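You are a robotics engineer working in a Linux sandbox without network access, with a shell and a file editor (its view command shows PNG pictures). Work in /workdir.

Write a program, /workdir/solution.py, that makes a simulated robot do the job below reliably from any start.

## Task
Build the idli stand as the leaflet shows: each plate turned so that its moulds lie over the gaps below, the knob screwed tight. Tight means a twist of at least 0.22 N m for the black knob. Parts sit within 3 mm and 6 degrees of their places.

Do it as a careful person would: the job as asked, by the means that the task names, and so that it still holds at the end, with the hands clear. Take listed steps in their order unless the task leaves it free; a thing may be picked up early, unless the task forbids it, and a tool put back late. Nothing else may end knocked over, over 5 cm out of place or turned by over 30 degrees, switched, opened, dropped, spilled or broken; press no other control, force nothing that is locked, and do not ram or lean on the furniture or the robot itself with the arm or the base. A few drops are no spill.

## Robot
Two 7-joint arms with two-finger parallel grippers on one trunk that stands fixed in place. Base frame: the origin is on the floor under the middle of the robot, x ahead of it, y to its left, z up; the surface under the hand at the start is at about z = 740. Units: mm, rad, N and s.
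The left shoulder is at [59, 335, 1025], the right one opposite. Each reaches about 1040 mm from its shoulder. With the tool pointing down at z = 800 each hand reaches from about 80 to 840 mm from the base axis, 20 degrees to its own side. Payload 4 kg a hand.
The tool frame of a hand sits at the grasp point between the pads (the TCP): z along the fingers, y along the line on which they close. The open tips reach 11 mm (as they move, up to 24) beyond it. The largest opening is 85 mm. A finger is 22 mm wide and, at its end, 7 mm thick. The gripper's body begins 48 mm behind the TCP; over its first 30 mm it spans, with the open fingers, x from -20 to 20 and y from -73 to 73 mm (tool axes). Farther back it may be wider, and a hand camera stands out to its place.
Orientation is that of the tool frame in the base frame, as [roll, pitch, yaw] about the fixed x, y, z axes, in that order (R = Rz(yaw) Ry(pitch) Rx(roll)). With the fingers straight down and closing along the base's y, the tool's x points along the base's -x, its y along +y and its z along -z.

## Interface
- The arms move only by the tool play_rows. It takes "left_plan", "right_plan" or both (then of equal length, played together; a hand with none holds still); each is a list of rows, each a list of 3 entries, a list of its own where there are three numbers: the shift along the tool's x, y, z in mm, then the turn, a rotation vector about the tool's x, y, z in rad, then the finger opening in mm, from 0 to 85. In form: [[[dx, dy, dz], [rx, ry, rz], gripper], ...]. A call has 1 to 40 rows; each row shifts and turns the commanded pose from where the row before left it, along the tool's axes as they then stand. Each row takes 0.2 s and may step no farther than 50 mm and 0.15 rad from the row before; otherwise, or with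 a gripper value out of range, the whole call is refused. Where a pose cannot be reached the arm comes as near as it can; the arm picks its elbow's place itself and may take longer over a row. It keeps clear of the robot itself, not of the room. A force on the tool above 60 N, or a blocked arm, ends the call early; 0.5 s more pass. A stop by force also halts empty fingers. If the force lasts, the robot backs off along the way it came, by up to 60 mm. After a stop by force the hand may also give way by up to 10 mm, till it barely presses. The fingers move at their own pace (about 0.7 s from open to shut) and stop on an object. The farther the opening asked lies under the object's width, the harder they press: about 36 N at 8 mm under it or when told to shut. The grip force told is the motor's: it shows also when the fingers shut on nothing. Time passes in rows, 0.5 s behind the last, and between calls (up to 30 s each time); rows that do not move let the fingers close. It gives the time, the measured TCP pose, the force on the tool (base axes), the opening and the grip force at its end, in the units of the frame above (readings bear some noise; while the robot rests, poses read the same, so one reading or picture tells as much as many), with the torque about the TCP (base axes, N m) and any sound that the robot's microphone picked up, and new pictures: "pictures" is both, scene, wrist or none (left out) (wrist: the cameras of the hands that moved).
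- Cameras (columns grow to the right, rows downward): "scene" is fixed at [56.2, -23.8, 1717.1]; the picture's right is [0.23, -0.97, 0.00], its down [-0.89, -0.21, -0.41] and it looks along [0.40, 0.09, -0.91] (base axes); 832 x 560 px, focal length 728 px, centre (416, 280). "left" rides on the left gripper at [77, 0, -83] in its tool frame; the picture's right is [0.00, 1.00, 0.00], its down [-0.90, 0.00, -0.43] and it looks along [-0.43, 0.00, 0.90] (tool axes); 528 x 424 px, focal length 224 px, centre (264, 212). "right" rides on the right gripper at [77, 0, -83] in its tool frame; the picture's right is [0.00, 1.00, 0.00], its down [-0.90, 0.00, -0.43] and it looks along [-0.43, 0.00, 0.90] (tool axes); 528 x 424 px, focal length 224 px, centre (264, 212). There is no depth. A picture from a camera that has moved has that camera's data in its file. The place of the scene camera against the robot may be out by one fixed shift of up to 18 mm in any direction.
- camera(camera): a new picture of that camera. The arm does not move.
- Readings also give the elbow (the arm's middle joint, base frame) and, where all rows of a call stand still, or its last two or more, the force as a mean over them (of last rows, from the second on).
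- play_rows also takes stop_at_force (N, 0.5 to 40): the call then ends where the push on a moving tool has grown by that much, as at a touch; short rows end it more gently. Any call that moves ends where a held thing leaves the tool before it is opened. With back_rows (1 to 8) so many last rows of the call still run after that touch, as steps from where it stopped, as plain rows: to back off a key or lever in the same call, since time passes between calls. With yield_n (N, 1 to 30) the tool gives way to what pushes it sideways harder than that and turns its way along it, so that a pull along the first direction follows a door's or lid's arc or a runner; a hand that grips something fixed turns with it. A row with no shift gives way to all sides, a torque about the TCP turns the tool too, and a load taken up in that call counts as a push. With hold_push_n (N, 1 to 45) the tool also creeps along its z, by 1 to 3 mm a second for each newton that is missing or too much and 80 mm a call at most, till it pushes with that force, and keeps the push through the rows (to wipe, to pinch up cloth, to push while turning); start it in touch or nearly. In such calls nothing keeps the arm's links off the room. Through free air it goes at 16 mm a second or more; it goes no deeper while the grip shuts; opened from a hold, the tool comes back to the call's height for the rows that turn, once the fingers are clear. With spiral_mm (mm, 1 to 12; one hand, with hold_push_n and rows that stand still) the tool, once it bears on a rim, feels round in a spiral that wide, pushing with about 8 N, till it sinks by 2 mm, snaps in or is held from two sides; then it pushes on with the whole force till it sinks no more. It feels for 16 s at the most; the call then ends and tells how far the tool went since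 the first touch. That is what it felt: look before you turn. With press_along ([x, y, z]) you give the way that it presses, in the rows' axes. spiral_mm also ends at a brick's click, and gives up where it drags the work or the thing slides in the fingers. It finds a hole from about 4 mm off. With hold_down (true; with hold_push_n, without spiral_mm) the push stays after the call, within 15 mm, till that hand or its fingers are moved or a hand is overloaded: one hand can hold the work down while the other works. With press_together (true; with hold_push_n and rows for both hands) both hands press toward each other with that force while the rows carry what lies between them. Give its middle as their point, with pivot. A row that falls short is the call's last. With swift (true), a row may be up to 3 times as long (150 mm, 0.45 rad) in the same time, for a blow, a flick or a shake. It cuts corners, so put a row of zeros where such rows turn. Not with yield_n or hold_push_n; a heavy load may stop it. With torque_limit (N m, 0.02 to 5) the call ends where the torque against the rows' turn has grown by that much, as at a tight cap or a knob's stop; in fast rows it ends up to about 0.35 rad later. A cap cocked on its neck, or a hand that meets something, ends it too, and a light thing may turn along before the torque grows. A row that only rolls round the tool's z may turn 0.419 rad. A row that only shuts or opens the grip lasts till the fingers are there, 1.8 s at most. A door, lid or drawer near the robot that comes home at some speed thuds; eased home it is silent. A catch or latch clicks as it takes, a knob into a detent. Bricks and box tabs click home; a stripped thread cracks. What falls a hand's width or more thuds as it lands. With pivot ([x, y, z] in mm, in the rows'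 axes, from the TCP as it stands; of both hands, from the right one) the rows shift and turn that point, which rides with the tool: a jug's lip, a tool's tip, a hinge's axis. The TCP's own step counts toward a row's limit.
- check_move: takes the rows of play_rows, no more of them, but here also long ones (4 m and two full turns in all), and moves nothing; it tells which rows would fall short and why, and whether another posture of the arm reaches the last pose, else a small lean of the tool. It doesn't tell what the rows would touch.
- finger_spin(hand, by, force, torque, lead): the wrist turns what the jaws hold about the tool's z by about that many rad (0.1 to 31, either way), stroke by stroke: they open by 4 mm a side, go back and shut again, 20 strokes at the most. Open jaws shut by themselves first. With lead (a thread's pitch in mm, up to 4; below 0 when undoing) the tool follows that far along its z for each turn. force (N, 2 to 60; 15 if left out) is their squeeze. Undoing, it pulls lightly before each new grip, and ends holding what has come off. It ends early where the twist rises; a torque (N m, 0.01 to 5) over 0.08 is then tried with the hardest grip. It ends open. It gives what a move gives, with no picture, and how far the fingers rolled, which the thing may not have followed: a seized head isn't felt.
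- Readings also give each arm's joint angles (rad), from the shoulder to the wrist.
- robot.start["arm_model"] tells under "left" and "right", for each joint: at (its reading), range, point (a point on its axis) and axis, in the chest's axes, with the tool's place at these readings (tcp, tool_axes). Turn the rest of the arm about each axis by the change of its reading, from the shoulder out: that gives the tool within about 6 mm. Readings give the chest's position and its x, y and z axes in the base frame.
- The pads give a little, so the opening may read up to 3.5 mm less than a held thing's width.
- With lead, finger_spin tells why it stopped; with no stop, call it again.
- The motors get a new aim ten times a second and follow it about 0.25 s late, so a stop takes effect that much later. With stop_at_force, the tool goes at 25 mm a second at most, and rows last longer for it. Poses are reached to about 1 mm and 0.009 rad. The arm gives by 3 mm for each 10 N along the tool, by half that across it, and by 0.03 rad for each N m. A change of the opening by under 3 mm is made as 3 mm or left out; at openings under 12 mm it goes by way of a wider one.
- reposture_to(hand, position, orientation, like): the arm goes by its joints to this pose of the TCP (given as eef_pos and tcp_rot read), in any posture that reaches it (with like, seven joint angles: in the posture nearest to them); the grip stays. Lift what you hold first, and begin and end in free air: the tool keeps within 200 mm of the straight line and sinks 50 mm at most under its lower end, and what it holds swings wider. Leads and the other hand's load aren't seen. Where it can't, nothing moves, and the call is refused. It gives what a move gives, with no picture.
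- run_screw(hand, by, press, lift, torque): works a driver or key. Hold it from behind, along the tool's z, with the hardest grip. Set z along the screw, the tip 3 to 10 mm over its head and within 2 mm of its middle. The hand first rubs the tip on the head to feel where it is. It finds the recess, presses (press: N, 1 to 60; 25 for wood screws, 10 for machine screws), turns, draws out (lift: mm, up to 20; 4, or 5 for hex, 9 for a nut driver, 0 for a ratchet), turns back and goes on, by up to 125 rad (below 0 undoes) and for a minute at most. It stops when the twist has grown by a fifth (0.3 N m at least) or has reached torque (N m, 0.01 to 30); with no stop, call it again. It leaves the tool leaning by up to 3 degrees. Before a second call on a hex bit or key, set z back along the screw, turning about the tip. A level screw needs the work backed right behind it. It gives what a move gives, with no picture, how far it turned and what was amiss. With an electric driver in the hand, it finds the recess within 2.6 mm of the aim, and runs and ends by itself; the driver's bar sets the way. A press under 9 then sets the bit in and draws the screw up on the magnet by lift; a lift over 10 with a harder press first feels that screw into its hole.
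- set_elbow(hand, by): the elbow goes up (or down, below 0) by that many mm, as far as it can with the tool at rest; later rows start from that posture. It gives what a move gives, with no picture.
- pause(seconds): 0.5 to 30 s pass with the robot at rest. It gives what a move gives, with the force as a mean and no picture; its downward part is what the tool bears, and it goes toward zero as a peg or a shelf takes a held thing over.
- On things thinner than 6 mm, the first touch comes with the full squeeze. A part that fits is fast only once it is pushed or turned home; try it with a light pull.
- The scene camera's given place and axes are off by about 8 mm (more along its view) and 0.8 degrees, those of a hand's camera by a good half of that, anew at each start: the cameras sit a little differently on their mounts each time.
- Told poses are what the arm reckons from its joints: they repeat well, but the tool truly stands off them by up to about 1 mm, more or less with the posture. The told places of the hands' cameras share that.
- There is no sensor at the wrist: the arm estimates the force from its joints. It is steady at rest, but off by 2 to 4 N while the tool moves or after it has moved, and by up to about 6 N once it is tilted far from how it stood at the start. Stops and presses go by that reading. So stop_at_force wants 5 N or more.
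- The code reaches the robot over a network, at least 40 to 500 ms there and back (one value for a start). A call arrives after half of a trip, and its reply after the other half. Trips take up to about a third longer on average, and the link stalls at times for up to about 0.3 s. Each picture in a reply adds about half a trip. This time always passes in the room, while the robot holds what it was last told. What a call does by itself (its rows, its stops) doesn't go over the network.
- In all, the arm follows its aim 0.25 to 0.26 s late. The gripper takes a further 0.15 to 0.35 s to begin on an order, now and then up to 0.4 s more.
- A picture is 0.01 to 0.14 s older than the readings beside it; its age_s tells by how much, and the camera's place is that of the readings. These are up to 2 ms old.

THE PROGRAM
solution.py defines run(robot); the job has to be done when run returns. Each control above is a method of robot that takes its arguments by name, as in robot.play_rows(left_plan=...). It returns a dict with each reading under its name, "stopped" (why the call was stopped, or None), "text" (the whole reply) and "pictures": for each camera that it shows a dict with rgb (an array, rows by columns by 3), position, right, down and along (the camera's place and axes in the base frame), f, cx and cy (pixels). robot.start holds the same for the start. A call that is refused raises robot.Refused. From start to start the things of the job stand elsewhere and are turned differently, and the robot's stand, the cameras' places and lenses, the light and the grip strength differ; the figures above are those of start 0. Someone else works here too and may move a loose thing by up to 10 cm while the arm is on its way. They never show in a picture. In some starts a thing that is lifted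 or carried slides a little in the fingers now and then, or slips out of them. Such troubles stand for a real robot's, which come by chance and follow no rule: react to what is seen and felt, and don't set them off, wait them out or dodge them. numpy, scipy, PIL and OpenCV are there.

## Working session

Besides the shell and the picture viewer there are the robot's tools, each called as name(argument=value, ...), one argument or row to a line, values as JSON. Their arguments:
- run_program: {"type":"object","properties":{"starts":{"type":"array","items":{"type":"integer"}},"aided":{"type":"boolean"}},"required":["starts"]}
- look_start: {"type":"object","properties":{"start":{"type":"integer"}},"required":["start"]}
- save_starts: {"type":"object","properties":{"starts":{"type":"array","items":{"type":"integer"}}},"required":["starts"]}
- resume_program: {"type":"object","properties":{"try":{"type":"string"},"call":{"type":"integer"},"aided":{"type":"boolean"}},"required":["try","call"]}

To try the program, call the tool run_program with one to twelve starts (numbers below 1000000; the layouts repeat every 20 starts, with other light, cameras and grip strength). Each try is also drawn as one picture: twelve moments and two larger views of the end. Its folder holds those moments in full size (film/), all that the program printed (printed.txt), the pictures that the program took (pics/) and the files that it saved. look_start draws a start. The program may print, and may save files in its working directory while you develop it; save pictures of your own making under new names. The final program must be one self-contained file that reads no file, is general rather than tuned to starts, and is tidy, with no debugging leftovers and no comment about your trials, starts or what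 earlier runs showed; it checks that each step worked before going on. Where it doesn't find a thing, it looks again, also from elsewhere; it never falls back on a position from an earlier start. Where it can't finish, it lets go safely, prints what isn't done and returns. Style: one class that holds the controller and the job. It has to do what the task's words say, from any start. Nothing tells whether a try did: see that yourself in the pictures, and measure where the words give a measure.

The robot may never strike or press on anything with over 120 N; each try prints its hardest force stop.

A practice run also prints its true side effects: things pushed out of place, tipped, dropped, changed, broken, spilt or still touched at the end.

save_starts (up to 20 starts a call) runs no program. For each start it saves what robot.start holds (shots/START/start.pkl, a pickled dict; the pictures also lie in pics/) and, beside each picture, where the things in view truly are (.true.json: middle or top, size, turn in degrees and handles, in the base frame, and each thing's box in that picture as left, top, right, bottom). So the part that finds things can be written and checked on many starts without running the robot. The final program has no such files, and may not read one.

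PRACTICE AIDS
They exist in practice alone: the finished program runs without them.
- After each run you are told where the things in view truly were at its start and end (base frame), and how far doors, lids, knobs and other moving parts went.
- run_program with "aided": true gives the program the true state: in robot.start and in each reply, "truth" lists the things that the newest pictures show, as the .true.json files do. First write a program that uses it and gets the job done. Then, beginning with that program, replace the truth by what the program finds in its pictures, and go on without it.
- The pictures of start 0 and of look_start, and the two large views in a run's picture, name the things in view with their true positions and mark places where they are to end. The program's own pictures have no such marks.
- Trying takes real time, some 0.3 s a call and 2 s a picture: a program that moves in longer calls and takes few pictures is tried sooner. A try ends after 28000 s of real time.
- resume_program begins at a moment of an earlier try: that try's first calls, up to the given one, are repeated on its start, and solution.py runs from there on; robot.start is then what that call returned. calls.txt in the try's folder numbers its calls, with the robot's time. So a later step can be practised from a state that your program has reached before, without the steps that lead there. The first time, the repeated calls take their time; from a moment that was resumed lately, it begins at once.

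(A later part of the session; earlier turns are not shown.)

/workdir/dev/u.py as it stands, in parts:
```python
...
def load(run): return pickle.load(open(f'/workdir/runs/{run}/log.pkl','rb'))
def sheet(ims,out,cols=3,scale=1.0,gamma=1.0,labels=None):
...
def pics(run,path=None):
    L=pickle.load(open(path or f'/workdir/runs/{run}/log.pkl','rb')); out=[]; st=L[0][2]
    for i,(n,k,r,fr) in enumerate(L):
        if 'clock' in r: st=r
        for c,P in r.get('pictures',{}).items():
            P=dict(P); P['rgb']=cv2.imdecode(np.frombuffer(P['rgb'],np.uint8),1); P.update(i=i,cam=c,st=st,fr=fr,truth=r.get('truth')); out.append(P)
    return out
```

View /workdir/dev/o1.png

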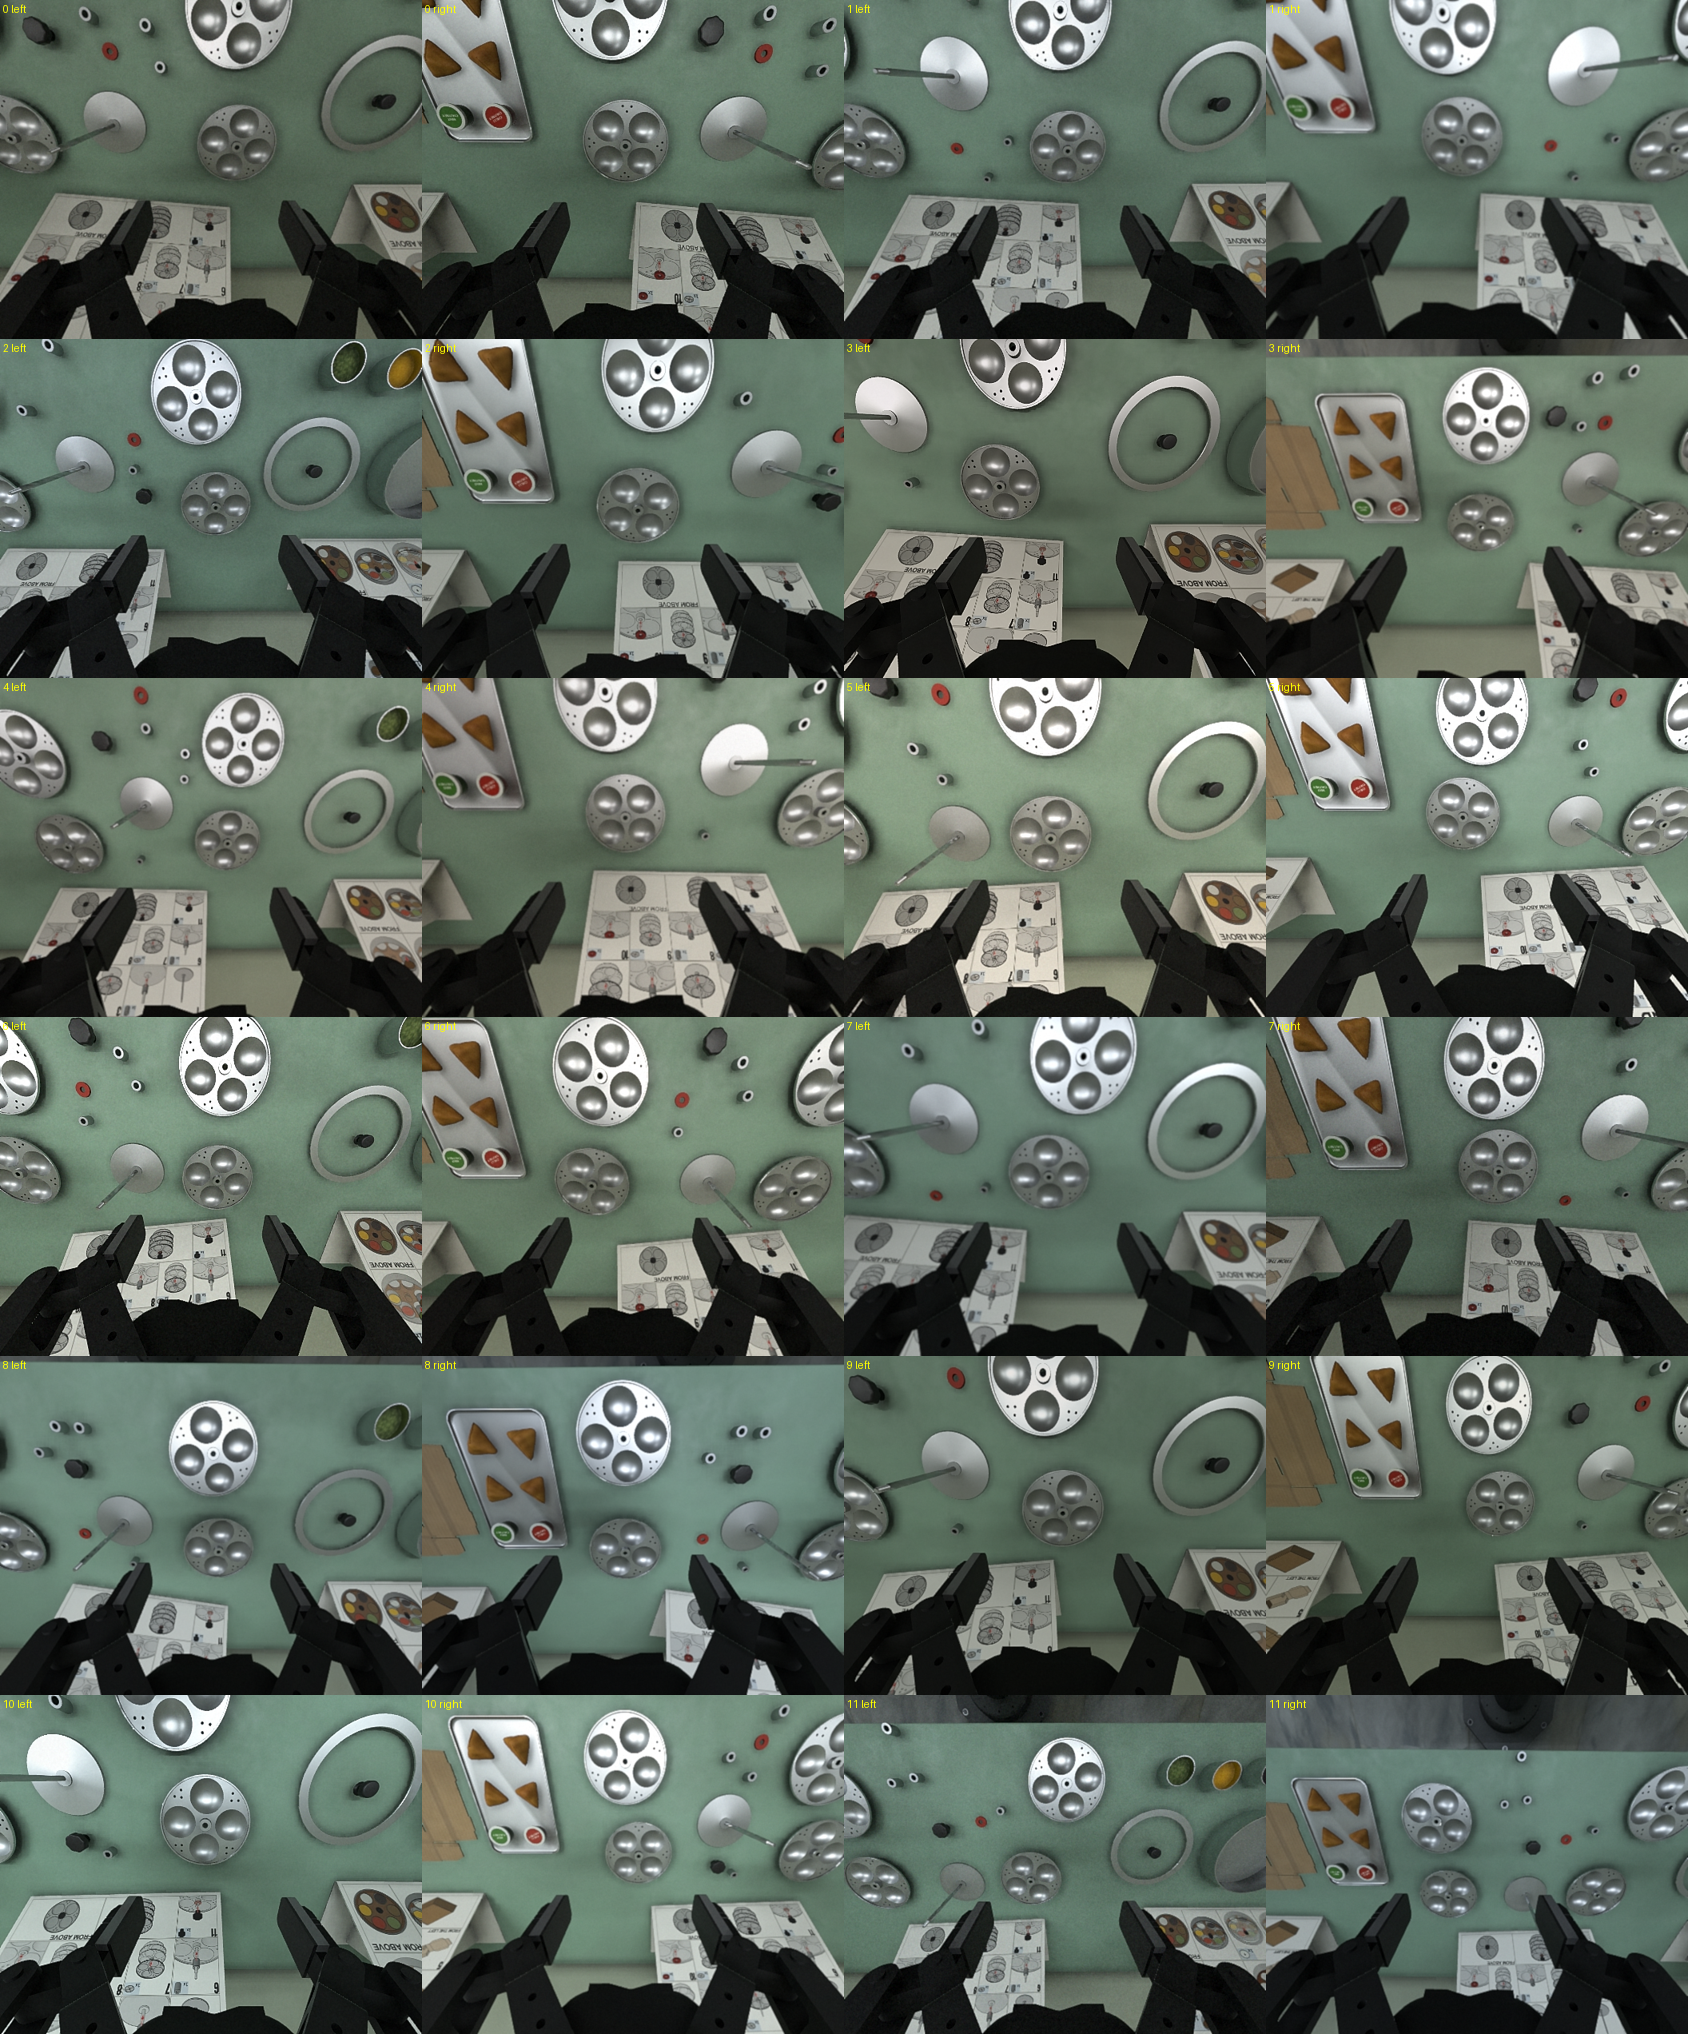

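```bash
cd /workdir/dev; python -c "
from u import *
P=pics('006_start0')
print(len(P))
for k,p in enumerate(P): print(k,p['cam'],p['i'],np.round(p['st'][p['cam']+'_eef_pos']) if p['cam']!='scene' else '',end=' | ')
sel=[3,5,6,8,9,11, 13,15,16,18,19,21]
sheet([P[k]['rgb'] for k in sel],'o1.png',3,1.0,labels=sel)
"
```

```text
113
0 scene 0  | 1 right 0 [ 506. -197.  996.] | 2 left 0 [ 512.  184. 1021.] | 3 left 3 [468. -31. 950.] | 4 right 4 [ 468. -362. 1000.] | 5 left 6 [410.  85. 815.] | 6 left 10 [410.  85. 770.] | 7 left 12 [410.  85. 770.] | 8 left 14 [410.  85. 801.] | 9 left 16 [501. -18. 965.] | 10 right 17 [ 468. -362. 1000.] | 11 left 20 [503. -17. 783.] | 12 right 21 [ 468. -362. 1000.] | 13 left 25 [468. -30. 950.] | 14 right 26 [ 468. -362. 1000.] | 15 left 28 [547. 224. 826.] | 16 left 32 [546. 223. 782.] | 17 left 34 [546. 223. 781.] | 18 left 36 [546. 224. 811.] | 19 left 38 [502. -16. 976.] | 20 right 39 [ 468. -362. 1000.] | 21 left 42 [503. -16. 803.] | 22 right 43 [ 468. -362. 1000.] | 23 left 47 [466. -31. 950.] | 24 right 48 [ 468. -362. 1000.] | 25 left 50 [348.  71. 815.] | 26 left 54 [348.  71. 769.] | 27 left 56 [348.  71. 770.] | 28 left 58 [348.  71. 800.] | 29 left 60 [500. -18. 965.] | 30 right 61 [ 468. -362. 1000.] | 31 left 64 [501. -18. 922.] | 32 right 65 [ 468. -362. 1000.] | 33 left 69 [466. -30. 950.] | 34 right 70 [ 468. -362. 1000.] | 35 left 72 [330. 220. 824.] | 36 left 76 [331. 220. 779.] | 37 left 78 [331. 220. 780.] | 38 left 80 [332. 220. 810.] | 39 left 82 [508. -13. 974.] | 40 right 83 [ 468. -362. 1000.] | 41 left 86 [508. -13. 936.] | 42 right 87 [ 468. -362. 1000.] | 43 right 92 [468.   6. 949.] | 44 left 93 [ 468.  336. 1000.] | 45 right 95 [340. -10. 812.] | 46 right 99 [341. -10. 767.] | 47 right 101 [341. -10. 767.]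 | 48 right 103 [342. -10. 798.] | 49 right 105 [509. -12. 961.] | 50 left 106 [ 468.  336. 1000.] | 51 right 109 [509. -12. 944.] | 52 left 110 [ 468.  336. 1000.] | 53 right 114 [467.   5. 949.] | 54 left 115 [ 468.  336. 1000.] | 55 right 117 [ 532. -213.  824.] | 56 right 121 [ 532. -213.  778.] | 57 right 123 [ 532. -213.  779.] | 58 right 125 [ 532. -213.  809.] | 59 right 127 [509. -12. 972.] | 60 left 128 [ 468.  336. 1000.] | 61 right 131 [508. -12. 961.] | 62 left 132 [ 468.  336. 1000.] | 63 right 136 [467.   5. 948.] | 64 left 137 [ 468.  336. 1000.] | 65 right 139 [243.   7. 812.] | 66 right 143 [244.   7. 767.] | 67 right 145 [244.   7. 767.] | 68 right 147 [243.   7. 798.] | 69 right 149 [510. -12. 962.] | 70 left 150 [ 468.  336. 1000.] | 71 right 153 [509. -12. 970.] | 72 left 154 [ 468.  336. 1000.] | 73 right 158 [468.   5. 948.] | 74 left 159 [ 468.  336. 1000.] | 75 right 161 [ 316. -232.  824.] | 76 right 165 [ 316. -232.  779.] | 77 right 167 [ 316. -232.  779.] | 78 right 169 [ 316. -232.  809.] | 79 right 171 [510. -12. 973.] | 80 left 172 [ 468.  337. 1000.] | 81 right 175 [509. -12. 986.] | 82 left 176 [ 468.  336. 1000.] | 83 right 180 [468.   6. 949.] | 84 left 181 [ 468.  336. 1000.] | 85 right 183 [384.   9. 810.] | 86 right 187 [384.   9. 765.] | 87 right 189 [385.   9. 766.] | 88 right 191 [385.   9. 796.] | 89 right 193 [508. -11. 960.] | 90 left 194 [ 468.  336. 1000.] | 91 right 197 [508. -10. 994.] | 92 left 198 [ 468.  336. 1000.] | 93 right 202 [468.   6. 948.] | 94 left 203 [ 468.  336. 1000.] | 95 right 205 [362. -89. 820.] | 96 right 209 [362. -88. 774.] | 97 right 211 [362. -88. 774.] | 98 right 213 [363. -89. 804.] | 99 right 215 [509. -11. 968.] | 100 left 216 [ 468.  336. 1000.] | 101 right 219 [510. -11. 934.] | 102 left 220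 [ 468.  336. 1000.] | 103 right 222 [501. -13. 933.] | 104 left 223 [ 468.  336. 1000.] | 105 right 225 [500. -14. 932.] | 106 left 226 [ 468.  336. 1000.] | 107 right 228 [500. -15. 931.] | 108 left 229 [ 468.  336. 1000.] | 109 right 231 [500. -15. 932.] | 110 left 232 [ 468.  336. 1000.] | 111 right 235 [500. -16. 992.] | 112 scene 236  | 
```

View /workdir/dev/o1.png

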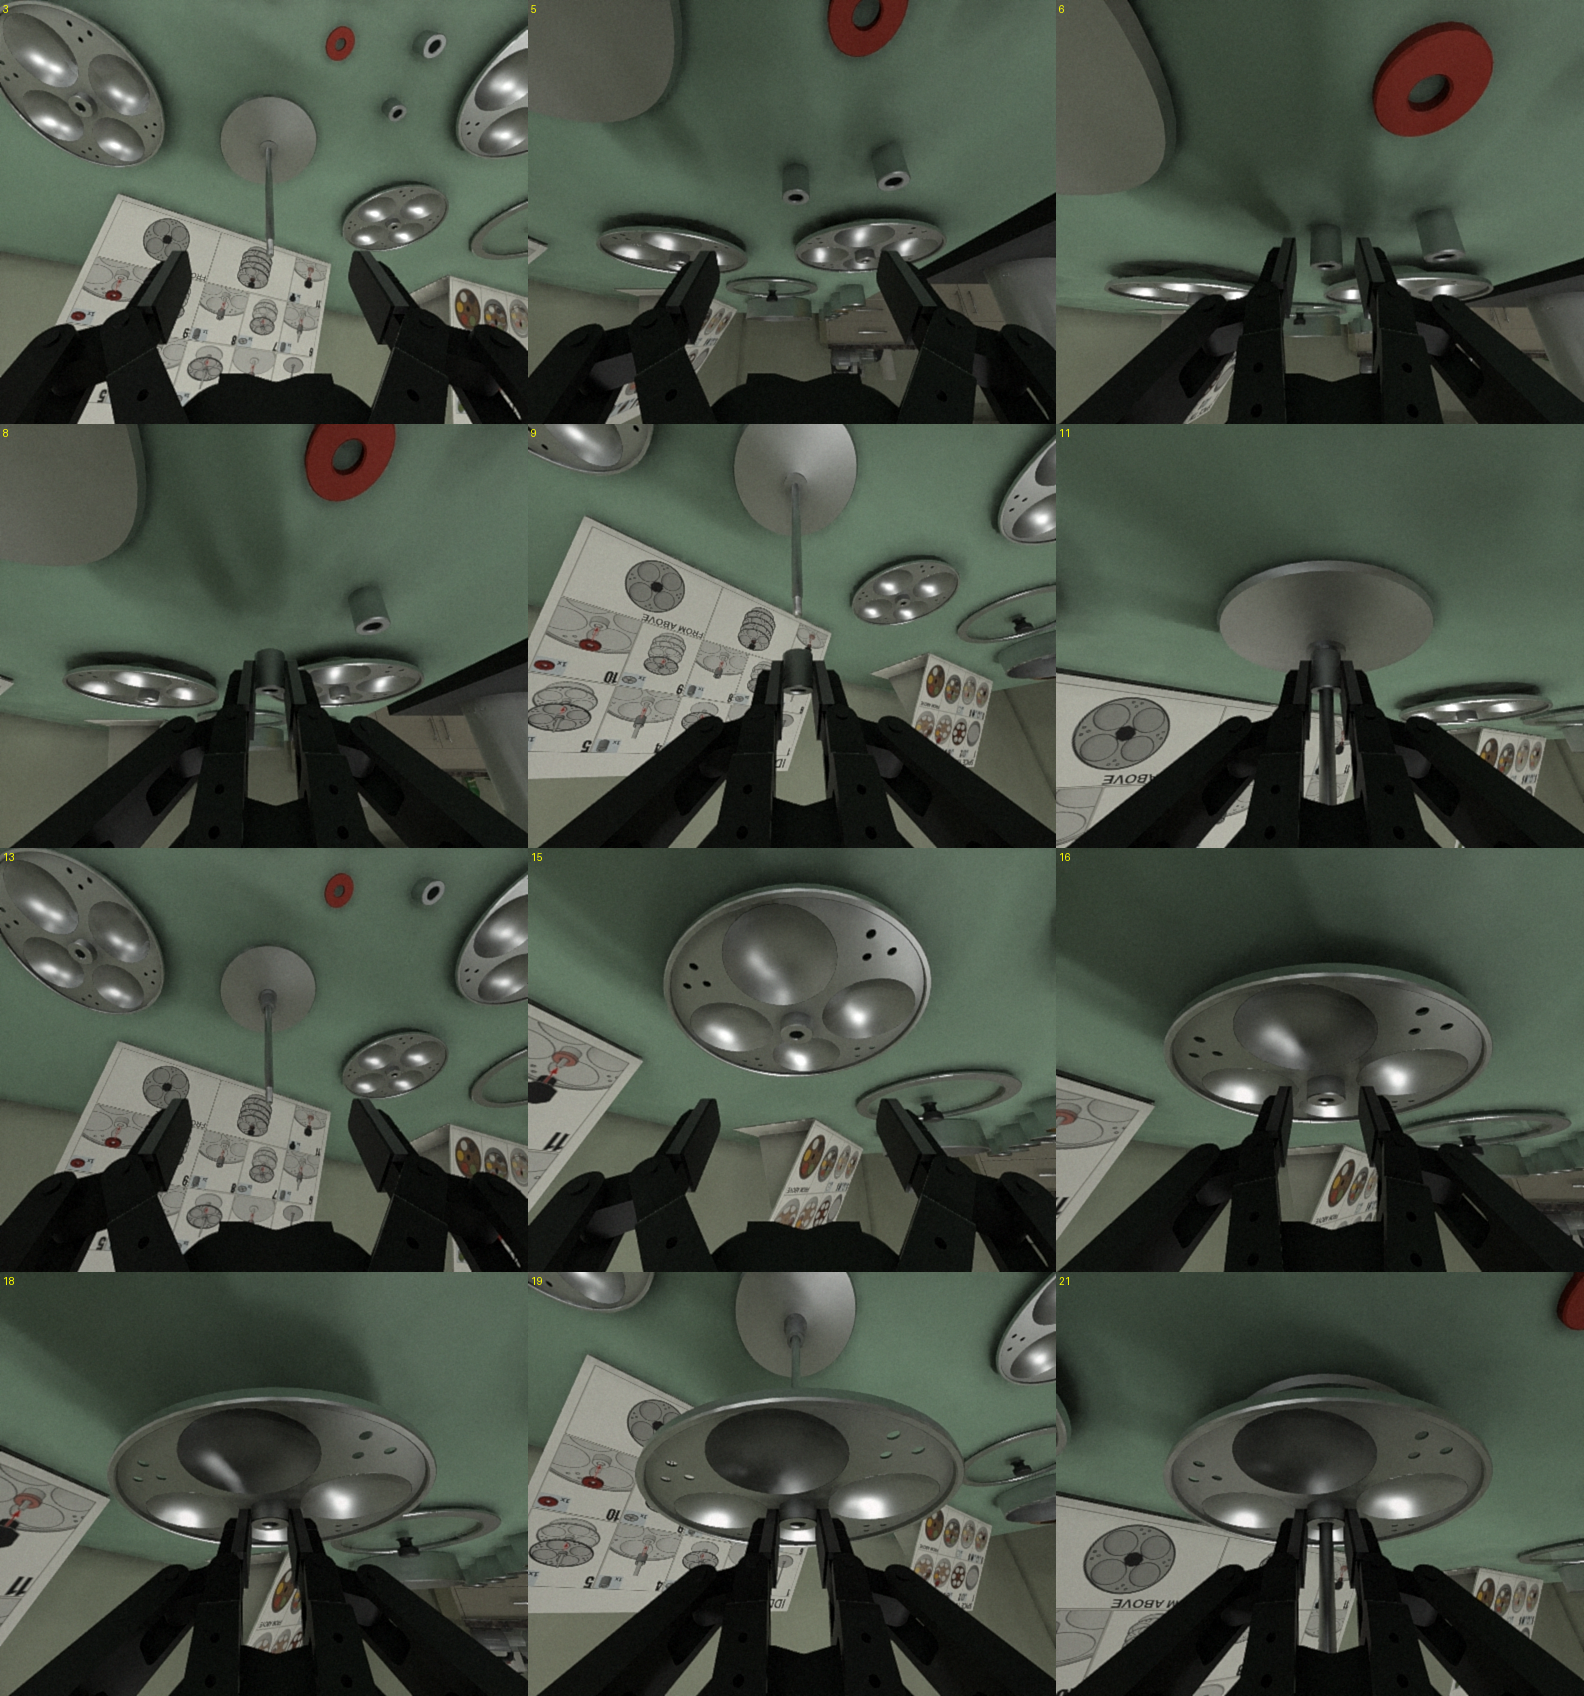

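```bash
cd /workdir/dev; python -c "
from u import *
P=pics('006_start0')
sel=[23,33,35,39,43,49,63,69,79,83,85,87,89,93,95,97,99,101]
sheet([P[k]['rgb'] for k in sel],'o1.png',3,1.0,labels=sel)
"
```

```text
(no output)
```

View /workdir/dev/o1.png

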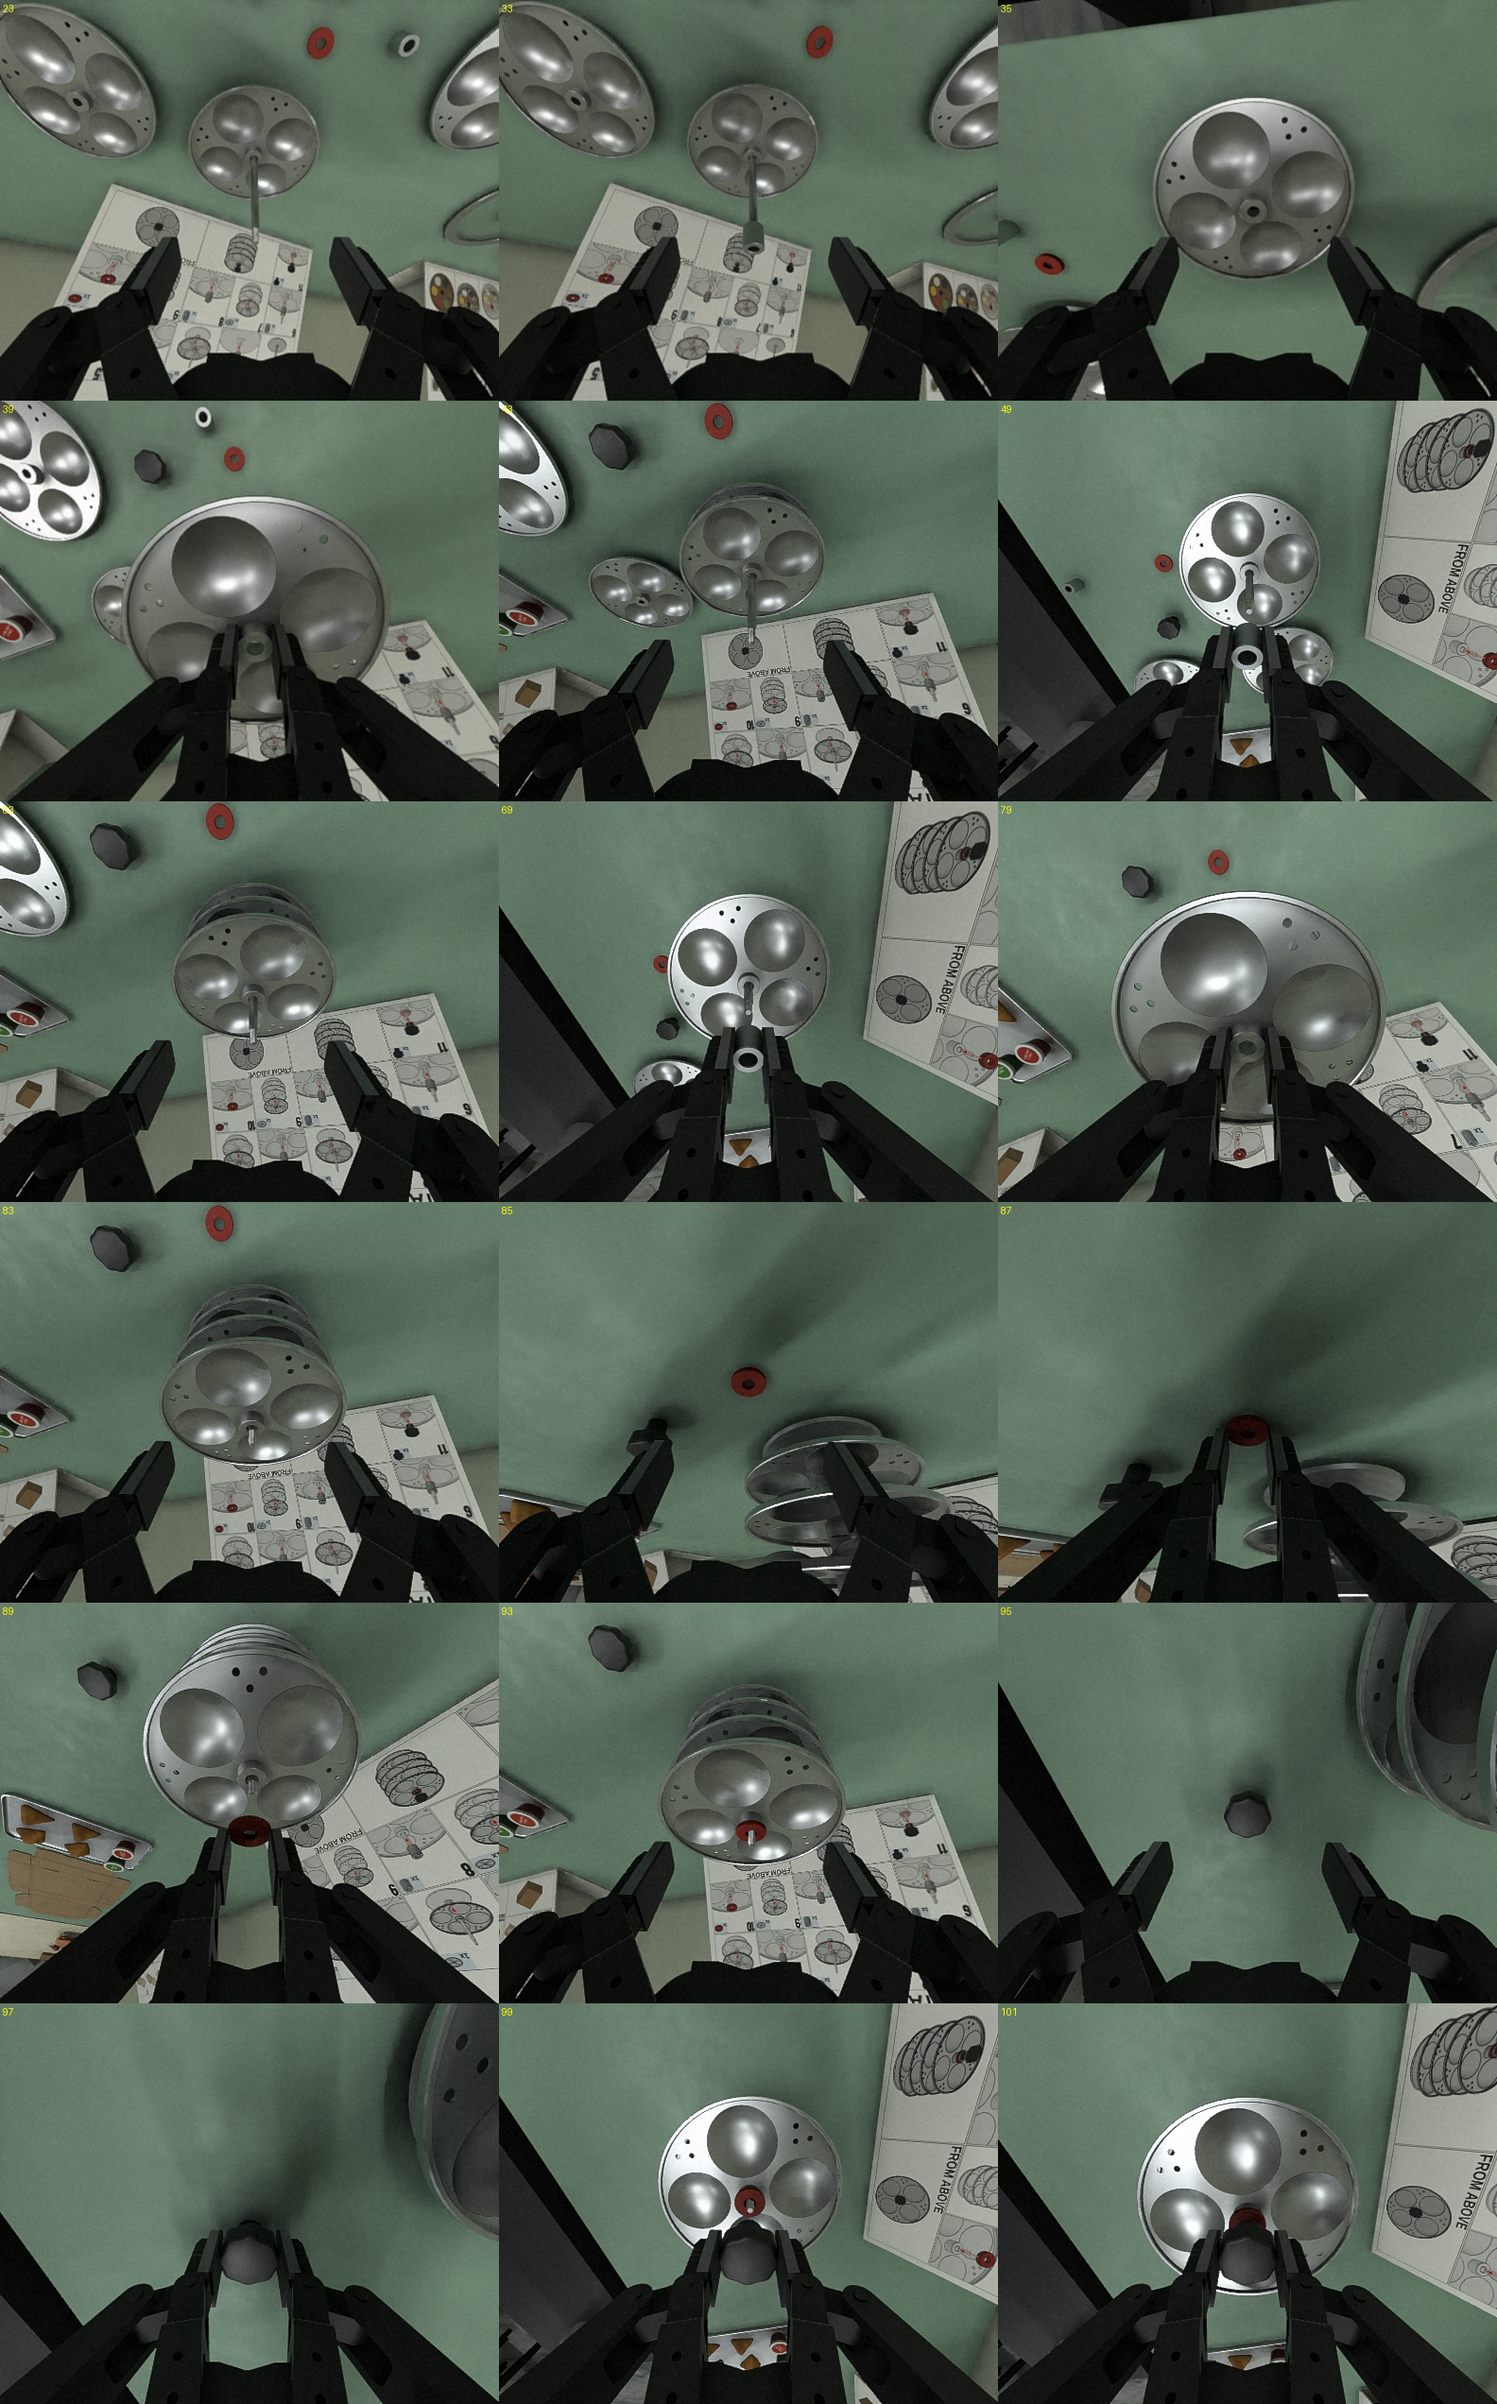

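```bash
cd /workdir/dev; head -c 2500 ../runs/007_start3/printed.txt; ls ../runs/007_start3; python -c "
from u import *
L=load('007_start3')
for i,(n,k,r,fr) in enumerate(L[:24]):
    if 'truth' in r and 'clock' in r:
        print(i,n,r['clock'],r['left_eef_pos'],r['left_finger_gap'],[(t['centre'],t['tilt']) for t in r['truth'] if t['name']=='spacer sleeve'], r.get('heard'), r['stopped'])
"
```

```text
SLIP spacer sleeve 17.7 [('shut', [163.4, -22.3, 162.0], -98.0, 0, 0.0, None, None), ('l30', [161.6, -22.9, 160.6], -98.0, 0, 0.0, None, None), ('l90', [161.1, -22.7, 159.7], -98.0, 0, 0.0, None, None), ('top', [160.8, -24.1, 160.2], -98.0, 0, 0.0, None, None), ('over', [162.0, -23.5, 159.5], -98.0, 0, 0.0, None, None), ('back', [161.4, -23.8, 160.1], -98.0, 0, 0.0, None, None), ('low', [160.9, -24.4, 157.6], -98.0, 0, 0.0, None, None)]
SLIP idli plate 39.6 [('shut', [10.1, -0.4, 28.6], 108.0, 0, 21.1, None, None), ('l30', [9.8, 0.5, 28.6], 108.0, 0, 21.1, None, None), ('l90', [9.5, -0.3, 28.0], 108.0, 0, 21.1, None, None), ('top', [9.9, 0.2, 27.9], 108.0, 0, 21.1, None, None), ('over', [9.7, 0.3, 28.1], 101.0, 1, 20.4, None, None), ('back', [9.6, -0.3, 28.3], 101.0, 1, 20.4, None, None), ('low', [12.7, 0.1, 31.4], 101.0, 0, 20.4, None, None)]
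ok idli plate 59.8 
ok spacer sleeve 81.1 
ok spacer sleeve 101.7 
ok spacer sleeve 123.5 
ok idli plate 146.7 
ok idli plate 171.5 
MOVED low red washer 181.2 red washer [367.0, 120.0, 742.0] -5.0 0 was [[359.0, 94.0, 742.0]] hands [435.8, 445.2, 1000.6] [360.3, 94.0, 792.8]
MOVED above red washer 185.3 red washer [381.0, 168.0, 742.0] -8.0 0 was [[367.0, 120.0, 742.0]] hands [435.8, 445.2, 1000.6] [381.8, 167.9, 958.7]
ok red washer 197.7 
ok black knob 221.9 
calls.txt
film
film.png
log.pkl
pics
printed.txt
solution.py
0 start 0.0 [557.5, 386.5, 1023.7] 85.3 [([365.0, 41.0, 751.0], 0), ([282.0, 106.0, 751.0], 0), ([594.0, 94.0, 751.0], 0), ([291.0, 49.0, 751.0], 0)] None None
1 play_rows 1.7 [434.6, 445.6, 1000.1] 85.3 [([365.0, 41.0, 751.0], 0), ([282.0, 106.0, 751.0], 0), ([594.0, 94.0, 751.0], 0), ([291.0, 49.0, 751.0], 0)] None None
2 play_rows 3.4 [434.6, 445.7, 999.9] 85.3 [([365.0, 41.0, 751.0], 0), ([282.0, 106.0, 751.0], 0), ([594.0, 94.0, 751.0], 0), ([291.0, 49.0, 751.0], 0)] None None
4 pause 4.6 [434.5, 445.8, 999.9] 85.3 [([365.0, 41.0, 751.0], 0), ([282.0, 106.0, 751.0], 0), ([594.0, 94.0, 751.0], 0), ([291.0, 49.0, 751.0], 0)] None None
5 play_rows 9.0 [316.0, 181.9, 974.1] 34.3 [([365.0, 41.0, 751.0], 0), ([282.0, 106.0, 751.0], 0), ([594.0, 94.0, 751.0], 0), ([291.0, 49.0, 751.0], 0)] None None
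6 play_rows 9.8 [316.0, 182.7, 972.8] 34.3 [([365.0, 41.0, 751.0], 0), ([282.0, 106.0, 751.0], 0), ([594.0, 94.0, 751.0], 0), ([291.0, 49.0, 751.0], 0)] None None
7 play_rows 10.6 [314.5, 183.2, 970.6] 34.3 [([365.0, 41.0, 751.0], 0), ([282.0, 106.0, 751.0], 0), ([594.0, 94.0, 751.0], 0), ([291.0, 49.0, 751.0], 0)] None None
8 play_rows 11.5 [314.3, 184.0, 966.2] 34.3 [([365.0, 41.0, 751.0], 0), ([282.0, 106.0, 751.0], 0), ([594.0, 94.0, 751.0], 0), ([291.0, 49.0, 751.0], 0)] None None
9 play_rows 12.9 [314.3, 184.0, 966.2] 0.0 [([365.0, 41.0, 751.0], 0), ([282.0, 106.0, 751.0], 0), ([594.0, 94.0, 751.0], 0), ([291.0, 49.0, 751.0], 0)] None None
10 play_rows 13.7 [313.2, 183.5, 964.2] 0.0 [([365.0, 41.0, 751.0], 0), ([282.0, 106.0, 751.0], 0), ([594.0, 94.0, 751.0], 0), ([291.0, 49.0, 751.0], 0)] None None
13 play_rows 14.6 [313.3, 183.4, 963.2] 0.0 [([365.0, 41.0, 751.0], 0), ([282.0, 106.0, 751.0], 0), ([594.0, 94.0, 751.0], 0), ([291.0, 49.0, 751.0], 0)] None None
14 play_rows 15.4 [311.9, 183.9, 963.5] 0.0 [([365.0, 41.0, 751.0], 0), ([282.0, 106.0, 751.0], 0), ([594.0, 94.0, 751.0], 0), ([291.0, 49.0, 751.0], 0)] None None
15 play_rows 16.2 [313.2, 184.6, 963.3] 0.0 [([365.0, 41.0, 751.0], 0), ([282.0, 106.0, 751.0], 0), ([594.0, 94.0, 751.0], 0), ([291.0, 49.0, 751.0], 0)] None None
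16 play_rows 16.9 [312.5, 184.1, 963.6] 0.0 [([365.0, 41.0, 751.0], 0), ([282.0, 106.0, 751.0], 0), ([594.0, 94.0, 751.0], 0), ([291.0, 49.0, 751.0], 0)] None None
17 play_rows 17.7 [311.9, 185.0, 961.2] 0.0 [([365.0, 41.0, 751.0], 0), ([282.0, 106.0, 751.0], 0), ([594.0, 94.0, 751.0], 0), ([291.0, 49.0, 751.0], 0)] None None
18 play_rows 18.7 [311.1, 184.6, 958.1] 0.0 [([365.0, 41.0, 751.0], 0), ([282.0, 106.0, 751.0], 0), ([594.0, 94.0, 751.0], 0), ([291.0, 49.0, 751.0], 0)] None None
19 play_rows 20.0 [311.3, 184.8, 958.4] 34.0 [([365.0, 41.0, 751.0], 0), ([282.0, 106.0, 751.0], 0), ([594.0, 94.0, 751.0], 0), ([291.0, 49.0, 751.0], 0)] None None
20 play_rows 20.8 [310.7, 185.4, 958.7] 34.0 [([365.0, 41.0, 751.0], 0), ([282.0, 106.0, 751.0], 0), ([594.0, 94.0, 751.0], 0), ([291.0, 49.0, 751.0], 0)] None None
21 play_rows 24.6 [379.5, 330.5, 977.1] 38.1 [([365.0, 41.0, 751.0], 0), ([282.0, 106.0, 751.0], 0), ([594.0, 94.0, 751.0], 0), ([291.0, 49.0, 751.0], 0)] None None
22 play_rows 26.0 [379.4, 331.1, 842.1] 38.1 [([365.0, 41.0, 751.0], 0), ([282.0, 106.0, 751.0], 0), ([594.0, 94.0, 751.0], 0), ([291.0, 49.0, 751.0], 0)] None None
23 play_rows 26.7 [379.2, 331.3, 810.2] 38.1 [([365.0, 41.0, 751.0], 0), ([282.0, 106.0, 751.0], 0), ([594.0, 94.0, 751.0], 0), ([291.0, 49.0, 751.0], 0)] None None
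```

```bash
cd /workdir/dev; python -c "
from u import *
L=load('007_start3')
for i in (0,2,4,5,6,7,8,21):
    print(i,L[i][0],len(L[i][1].get('left_plan',[])),L[i][2]['text'][-1100:],'\n')
" | cut -c1-400
```

```text
0 start 0 clock: 0.0
left_eef_pos: [557.5, 386.5, 1023.7]
left_tcp_rot: [-3.14, 0.0, -3.142]
left_ft_force: [0.0, 0.0, 0.0]
left_ft_torque: [0.0, 0.0, 0.0]
left_finger_gap: 85.3
left_grasp_force: 0.1
left_joint angles: [0.368, 0.562, 0.85, 1.325, -0.417, 1.435, -2.684]
left_elbow: [276.1, 254.8, 1378.0]
right_eef_pos: [433.5, -155.3, 1054.1]
right_tcp_rot: [-3.141, 0.001, 3.14]
right_ft_force: [0.0, 0.0, 0.0]
right_ft_torque: [0.0, 0.0, 0.0]
right_finger_gap: 85.3
right_grasp_force: 0.1
right_joint angles: [-0.108, 0.34, -0.761, 1.518, 0.239, 1.375, 2.47]
right_elbow: [194.8, -352.1, 1423.2]
chest position: [0.1, -0.2, 1024.8]
chest axes: [[1.0, 0.0, 0.0], [0.0, 1.0, 0.0], [0.0, 0.0, 1.0]] 

2 play_rows 0 clock: 3.4
left_eef_pos: [434.6, 445.7, 999.9]
left_tcp_rot: [-3.14, 0.2, 2.945]
left_ft_force: [-0.4, -0.6, -1.5]
left_ft_torque: [0.0, -0.05, -0.01]
left_finger_gap: 85.3
left_grasp_force: 0.0
left_joint angles: [0.367, 0.168, 0.885, 1.913, -0.311, 0.991, -2.288]
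left_elbow: [133.1, 310.0, 1439.1]
right_eef_pos: [435.1, -254.3, 999.9]
right_tcp_rot: [-3.138, 0.202, -2.939]
right_ft_force: [-1.9, -0.1, 0.6]
right_ft_torque: [-0.18, -0.34, 0.16]
right_finger_gap: 85.3
right_grasp_force: 0.1
right_joint angles: [-0.602, 0.178, -0.918, 1.92, 0.208, 0.92, 2.939]
right_elbow: [112.9, -375.9, 1439.9]
right joints allow a turn about the tool's z of: [6.109, -1.222]
chest position: [0.1, -0.2, 1024.8]
chest axes: [[1.0, -0.0001, 0.0], [0.0001, 1.0, 0.0], [0.0, 0.0, 1.0]] 

4 pause 0 clock: 4.6
left_eef_pos: [434.5, 445.8, 999.9]
left_tcp_rot: [-3.14, 0.2, 2.945]
left_ft_force: [-0.5, -0.6, -1.5]
left_mean force: [-0.54, -0.65, -1.57]
left_ft_torque: [0.01, -0.06, -0.01]
left_finger_gap: 85.3
left_grasp_force: 0.0
left_joint angles: [0.367, 0.166, 0.885, 1.913, -0.311, 0.99, -2.288]
left_elbow: [132.2, 310.0, 1439.0]
right_eef_pos: [435.2, -254.3, 999.9]
right_tcp_rot: [-3.138, 0.202, -2.939]
right_ft_force: [-2.6, 0.0, 0.6]
right_mean force: [-2.64, -0.04, 0.61]
right_ft_torque: [-0.22, -0.4, 0.11]
right_finger_gap: 85.3
right_grasp_force: 0.0
right_joint angles: [-0.6, 0.18, -0.918, 1.918, 0.208, 0.922, 2.939]
right_elbow: [112.9, -375.9, 1439.9]
chest position: [0.1, -0.2, 1024.8]
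chest axes: [[1.0, 0.0, 0.0], [0.0, 1.0, 0.0], [0.0, 0.0, 1.0]] 

5 play_rows 12 clock: 9.0
left_eef_pos: [316.0, 181.9, 974.1]
left_tcp_rot: [-3.14, 0.431, -2.232]
left_ft_force: [-0.5, 2.3, 0.0]
left_ft_torque: [-0.32, -0.05, -0.12]
left_finger_gap: 34.3
left_grasp_force: 0.0
left_joint angles: [1.447, 1.599, 2.683, 2.096, -0.86, 2.051, -3.065]
left_elbow: [129.1, -84.9, 1010.2]
left hand out of reach, approached as far as the arm can: row 10 (row 10: joint 6, 7 at its end (1 is at the shoulder); short by 27.0 mm and 0.105 rad)
right_eef_pos: [435.1, -254.4, 1000.0]
right_tcp_rot: [-3.137, 0.202, -2.939]
right_ft_force: [-1.6, -0.6, 0.3]
right_ft_torque: [-0.11, -0.2, 0.15]
right_finger_gap: 85.3
right_grasp_force: 0.1
right_joint angles: [-0.6, 0.18, -0.918, 1.918, 0.208, 0.922, 2.939]
right_elbow: [112.9, -375.9, 1439.9]
left joints allow a turn about the tool's z of: [1.396, 0.0]
chest position: [0.1, -0.2, 1024.8]
chest axes: [[1.0, 0.0, 0.0], [0.0, 1.0, 0.0], [0.0, 0.0, 1.0]] 

6 play_rows 5 clock: 9.8
left_eef_pos: [316.0, 182.7, 972.8]
left_tcp_rot: [-3.141, 0.428, -2.232]
left_ft_force: [0.3, 2.6, 0.1]
left_ft_torque: [-0.34, 0.16, -0.07]
left_finger_gap: 34.3
left_grasp_force: 0.0
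left_joint angles: [1.445, 1.599, 2.679, 2.1, -0.86, 2.049, -3.063]
left_elbow: [130.0, -84.9, 1010.0]
left hand out of reach, approached as far as the arm can: row 1 (row 1: joint 6, 7 at its end (1 is at the shoulder); short by 33.0 mm and 0.07 rad)
right_eef_pos: [435.1, -254.3, 1000.0]
right_tcp_rot: [-3.138, 0.202, -2.939]
right_ft_force: [-1.6, -0.5, 0.3]
right_ft_torque: [-0.13, -0.19, 0.15]
right_finger_gap: 85.3
right_grasp_force: 0.1
right_joint angles: [-0.6, 0.18, -0.918, 1.918, 0.208, 0.922, 2.939]
right_elbow: [112.9, -375.9, 1439.9]
left joints allow a turn about the tool's z of: [1.396, 0.0]
chest position: [0.1, -0.2, 1024.8]
chest axes: [[1.0, 0.0, 0.0], [0.0, 1.0, 0.0], [0.0, 0.0, 1.0]] 

7 play_rows 5 clock: 10.6
left_eef_pos: [314.5, 183.2, 970.6]
left_tcp_rot: [-3.141, 0.428, -2.232]
left_ft_force: [-0.1, 0.9, 0.3]
left_ft_torque: [-0.17, 0.02, 0.02]
left_finger_gap: 34.3
left_grasp_force: 0.1
left_joint angles: [1.449, 1.604, 2.679, 2.107, -0.859, 2.049, -3.061]
left_elbow: [128.9, -85.0, 1007.8]
left hand out of reach, approached as far as the arm can: row 1 (row 1: joint 6, 7 at its end (1 is at the shoulder); short by 37.0 mm and 0.07 rad)
right_eef_pos: [435.1, -254.3, 1000.0]
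right_tcp_rot: [-3.138, 0.202, -2.939]
right_ft_force: [-1.6, -0.5, 0.3]
right_ft_torque: [-0.11, -0.21, 0.15]
right_finger_gap: 85.3
right_grasp_force: 0.0
right_joint angles: [-0.6, 0.18, -0.918, 1.918, 0.208, 0.922, 2.939]
right_elbow: [112.9, -375.9, 1439.9]
left joints allow a turn about the tool's z of: [1.396, 0.0]
chest position: [0.1, -0.2, 1024.8]
chest axes: [[1.0, 0.0, 0.0], [0.0, 1.0, 0.0], [0.0, 0.0, 1.0]] 

8 play_rows 40 clock: 11.5
left_eef_pos: [314.3, 184.0, 966.2]
left_tcp_rot: [-3.141, 0.428, -2.232]
left_ft_force: [-0.4, 0.3, -0.1]
left_ft_torque: [-0.11, -0.15, 0.04]
left_finger_gap: 34.3
left_grasp_force: 0.0
left_joint angles: [1.449, 1.613, 2.676, 2.119, -0.862, 2.046, -3.06]
left_elbow: [129.0, -85.0, 1004.1]
left hand out of reach, approached as far as the arm can: row 2 (row 2: joint 6, 7 at its end (1 is at the shoulder); short by 6.0 mm and 0.017 rad)
right_eef_pos: [435.1, -254.3, 1000.0]
right_tcp_rot: [-3.138, 0.202, -2.939]
right_ft_force: [-1.6, -0.5, 0.3]
right_ft_torque: [-0.11, -0.21, 0.15]
right_finger_gap: 85.3
right_grasp_force: 0.1
right_joint angles: [-0.6, 0.18, -0.918, 1.918, 0.208, 0.922, 2.939]
right_elbow: [112.9, -375.9, 1439.9]
left joints allow a turn about the tool's z of: [1.396, 0.0]
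chest position: [0.1, -0.2, 1024.8]
chest axes: [[1.0, 0.0, 0.0], [0.0, 1.0, 0.0], [0.0, 0.0, 1.0]] 

21 play_rows 16 clock: 24.6
left_eef_pos: [379.5, 330.5, 977.1]
left_tcp_rot: [-3.142, 0.503, 2.138]
left_ft_force: [-1.5, 0.4, 0.7]
left_ft_torque: [-0.17, -0.33, -0.12]
left_finger_gap: 38.1
left_grasp_force: 0.0
left_joint angles: [0.852, 0.311, 1.658, 2.217, -0.846, 1.26, -0.906]
left_elbow: [157.9, 237.0, 1422.9]
right_eef_pos: [435.1, -254.2, 1000.0]
right_tcp_rot: [-3.138, 0.202, -2.939]
right_ft_force: [-1.2, -1.4, -1.3]
right_ft_torque: [0.03, -0.29, 0.24]
right_finger_gap: 85.3
right_grasp_force: 0.1
right_joint angles: [-0.602, 0.178, -0.918, 1.918, 0.206, 0.92, 2.939]
right_elbow: [112.9, -375.9, 1439.9]
left joints allow a turn about the tool's z of: [4.189, -2.618]
chest position: [0.1, -0.1, 1024.8]
chest axes: [[1.0, 0.0, 0.0], [0.0, 1.0, -0.0001], [0.0, 0.0001, 1.0]] 
```

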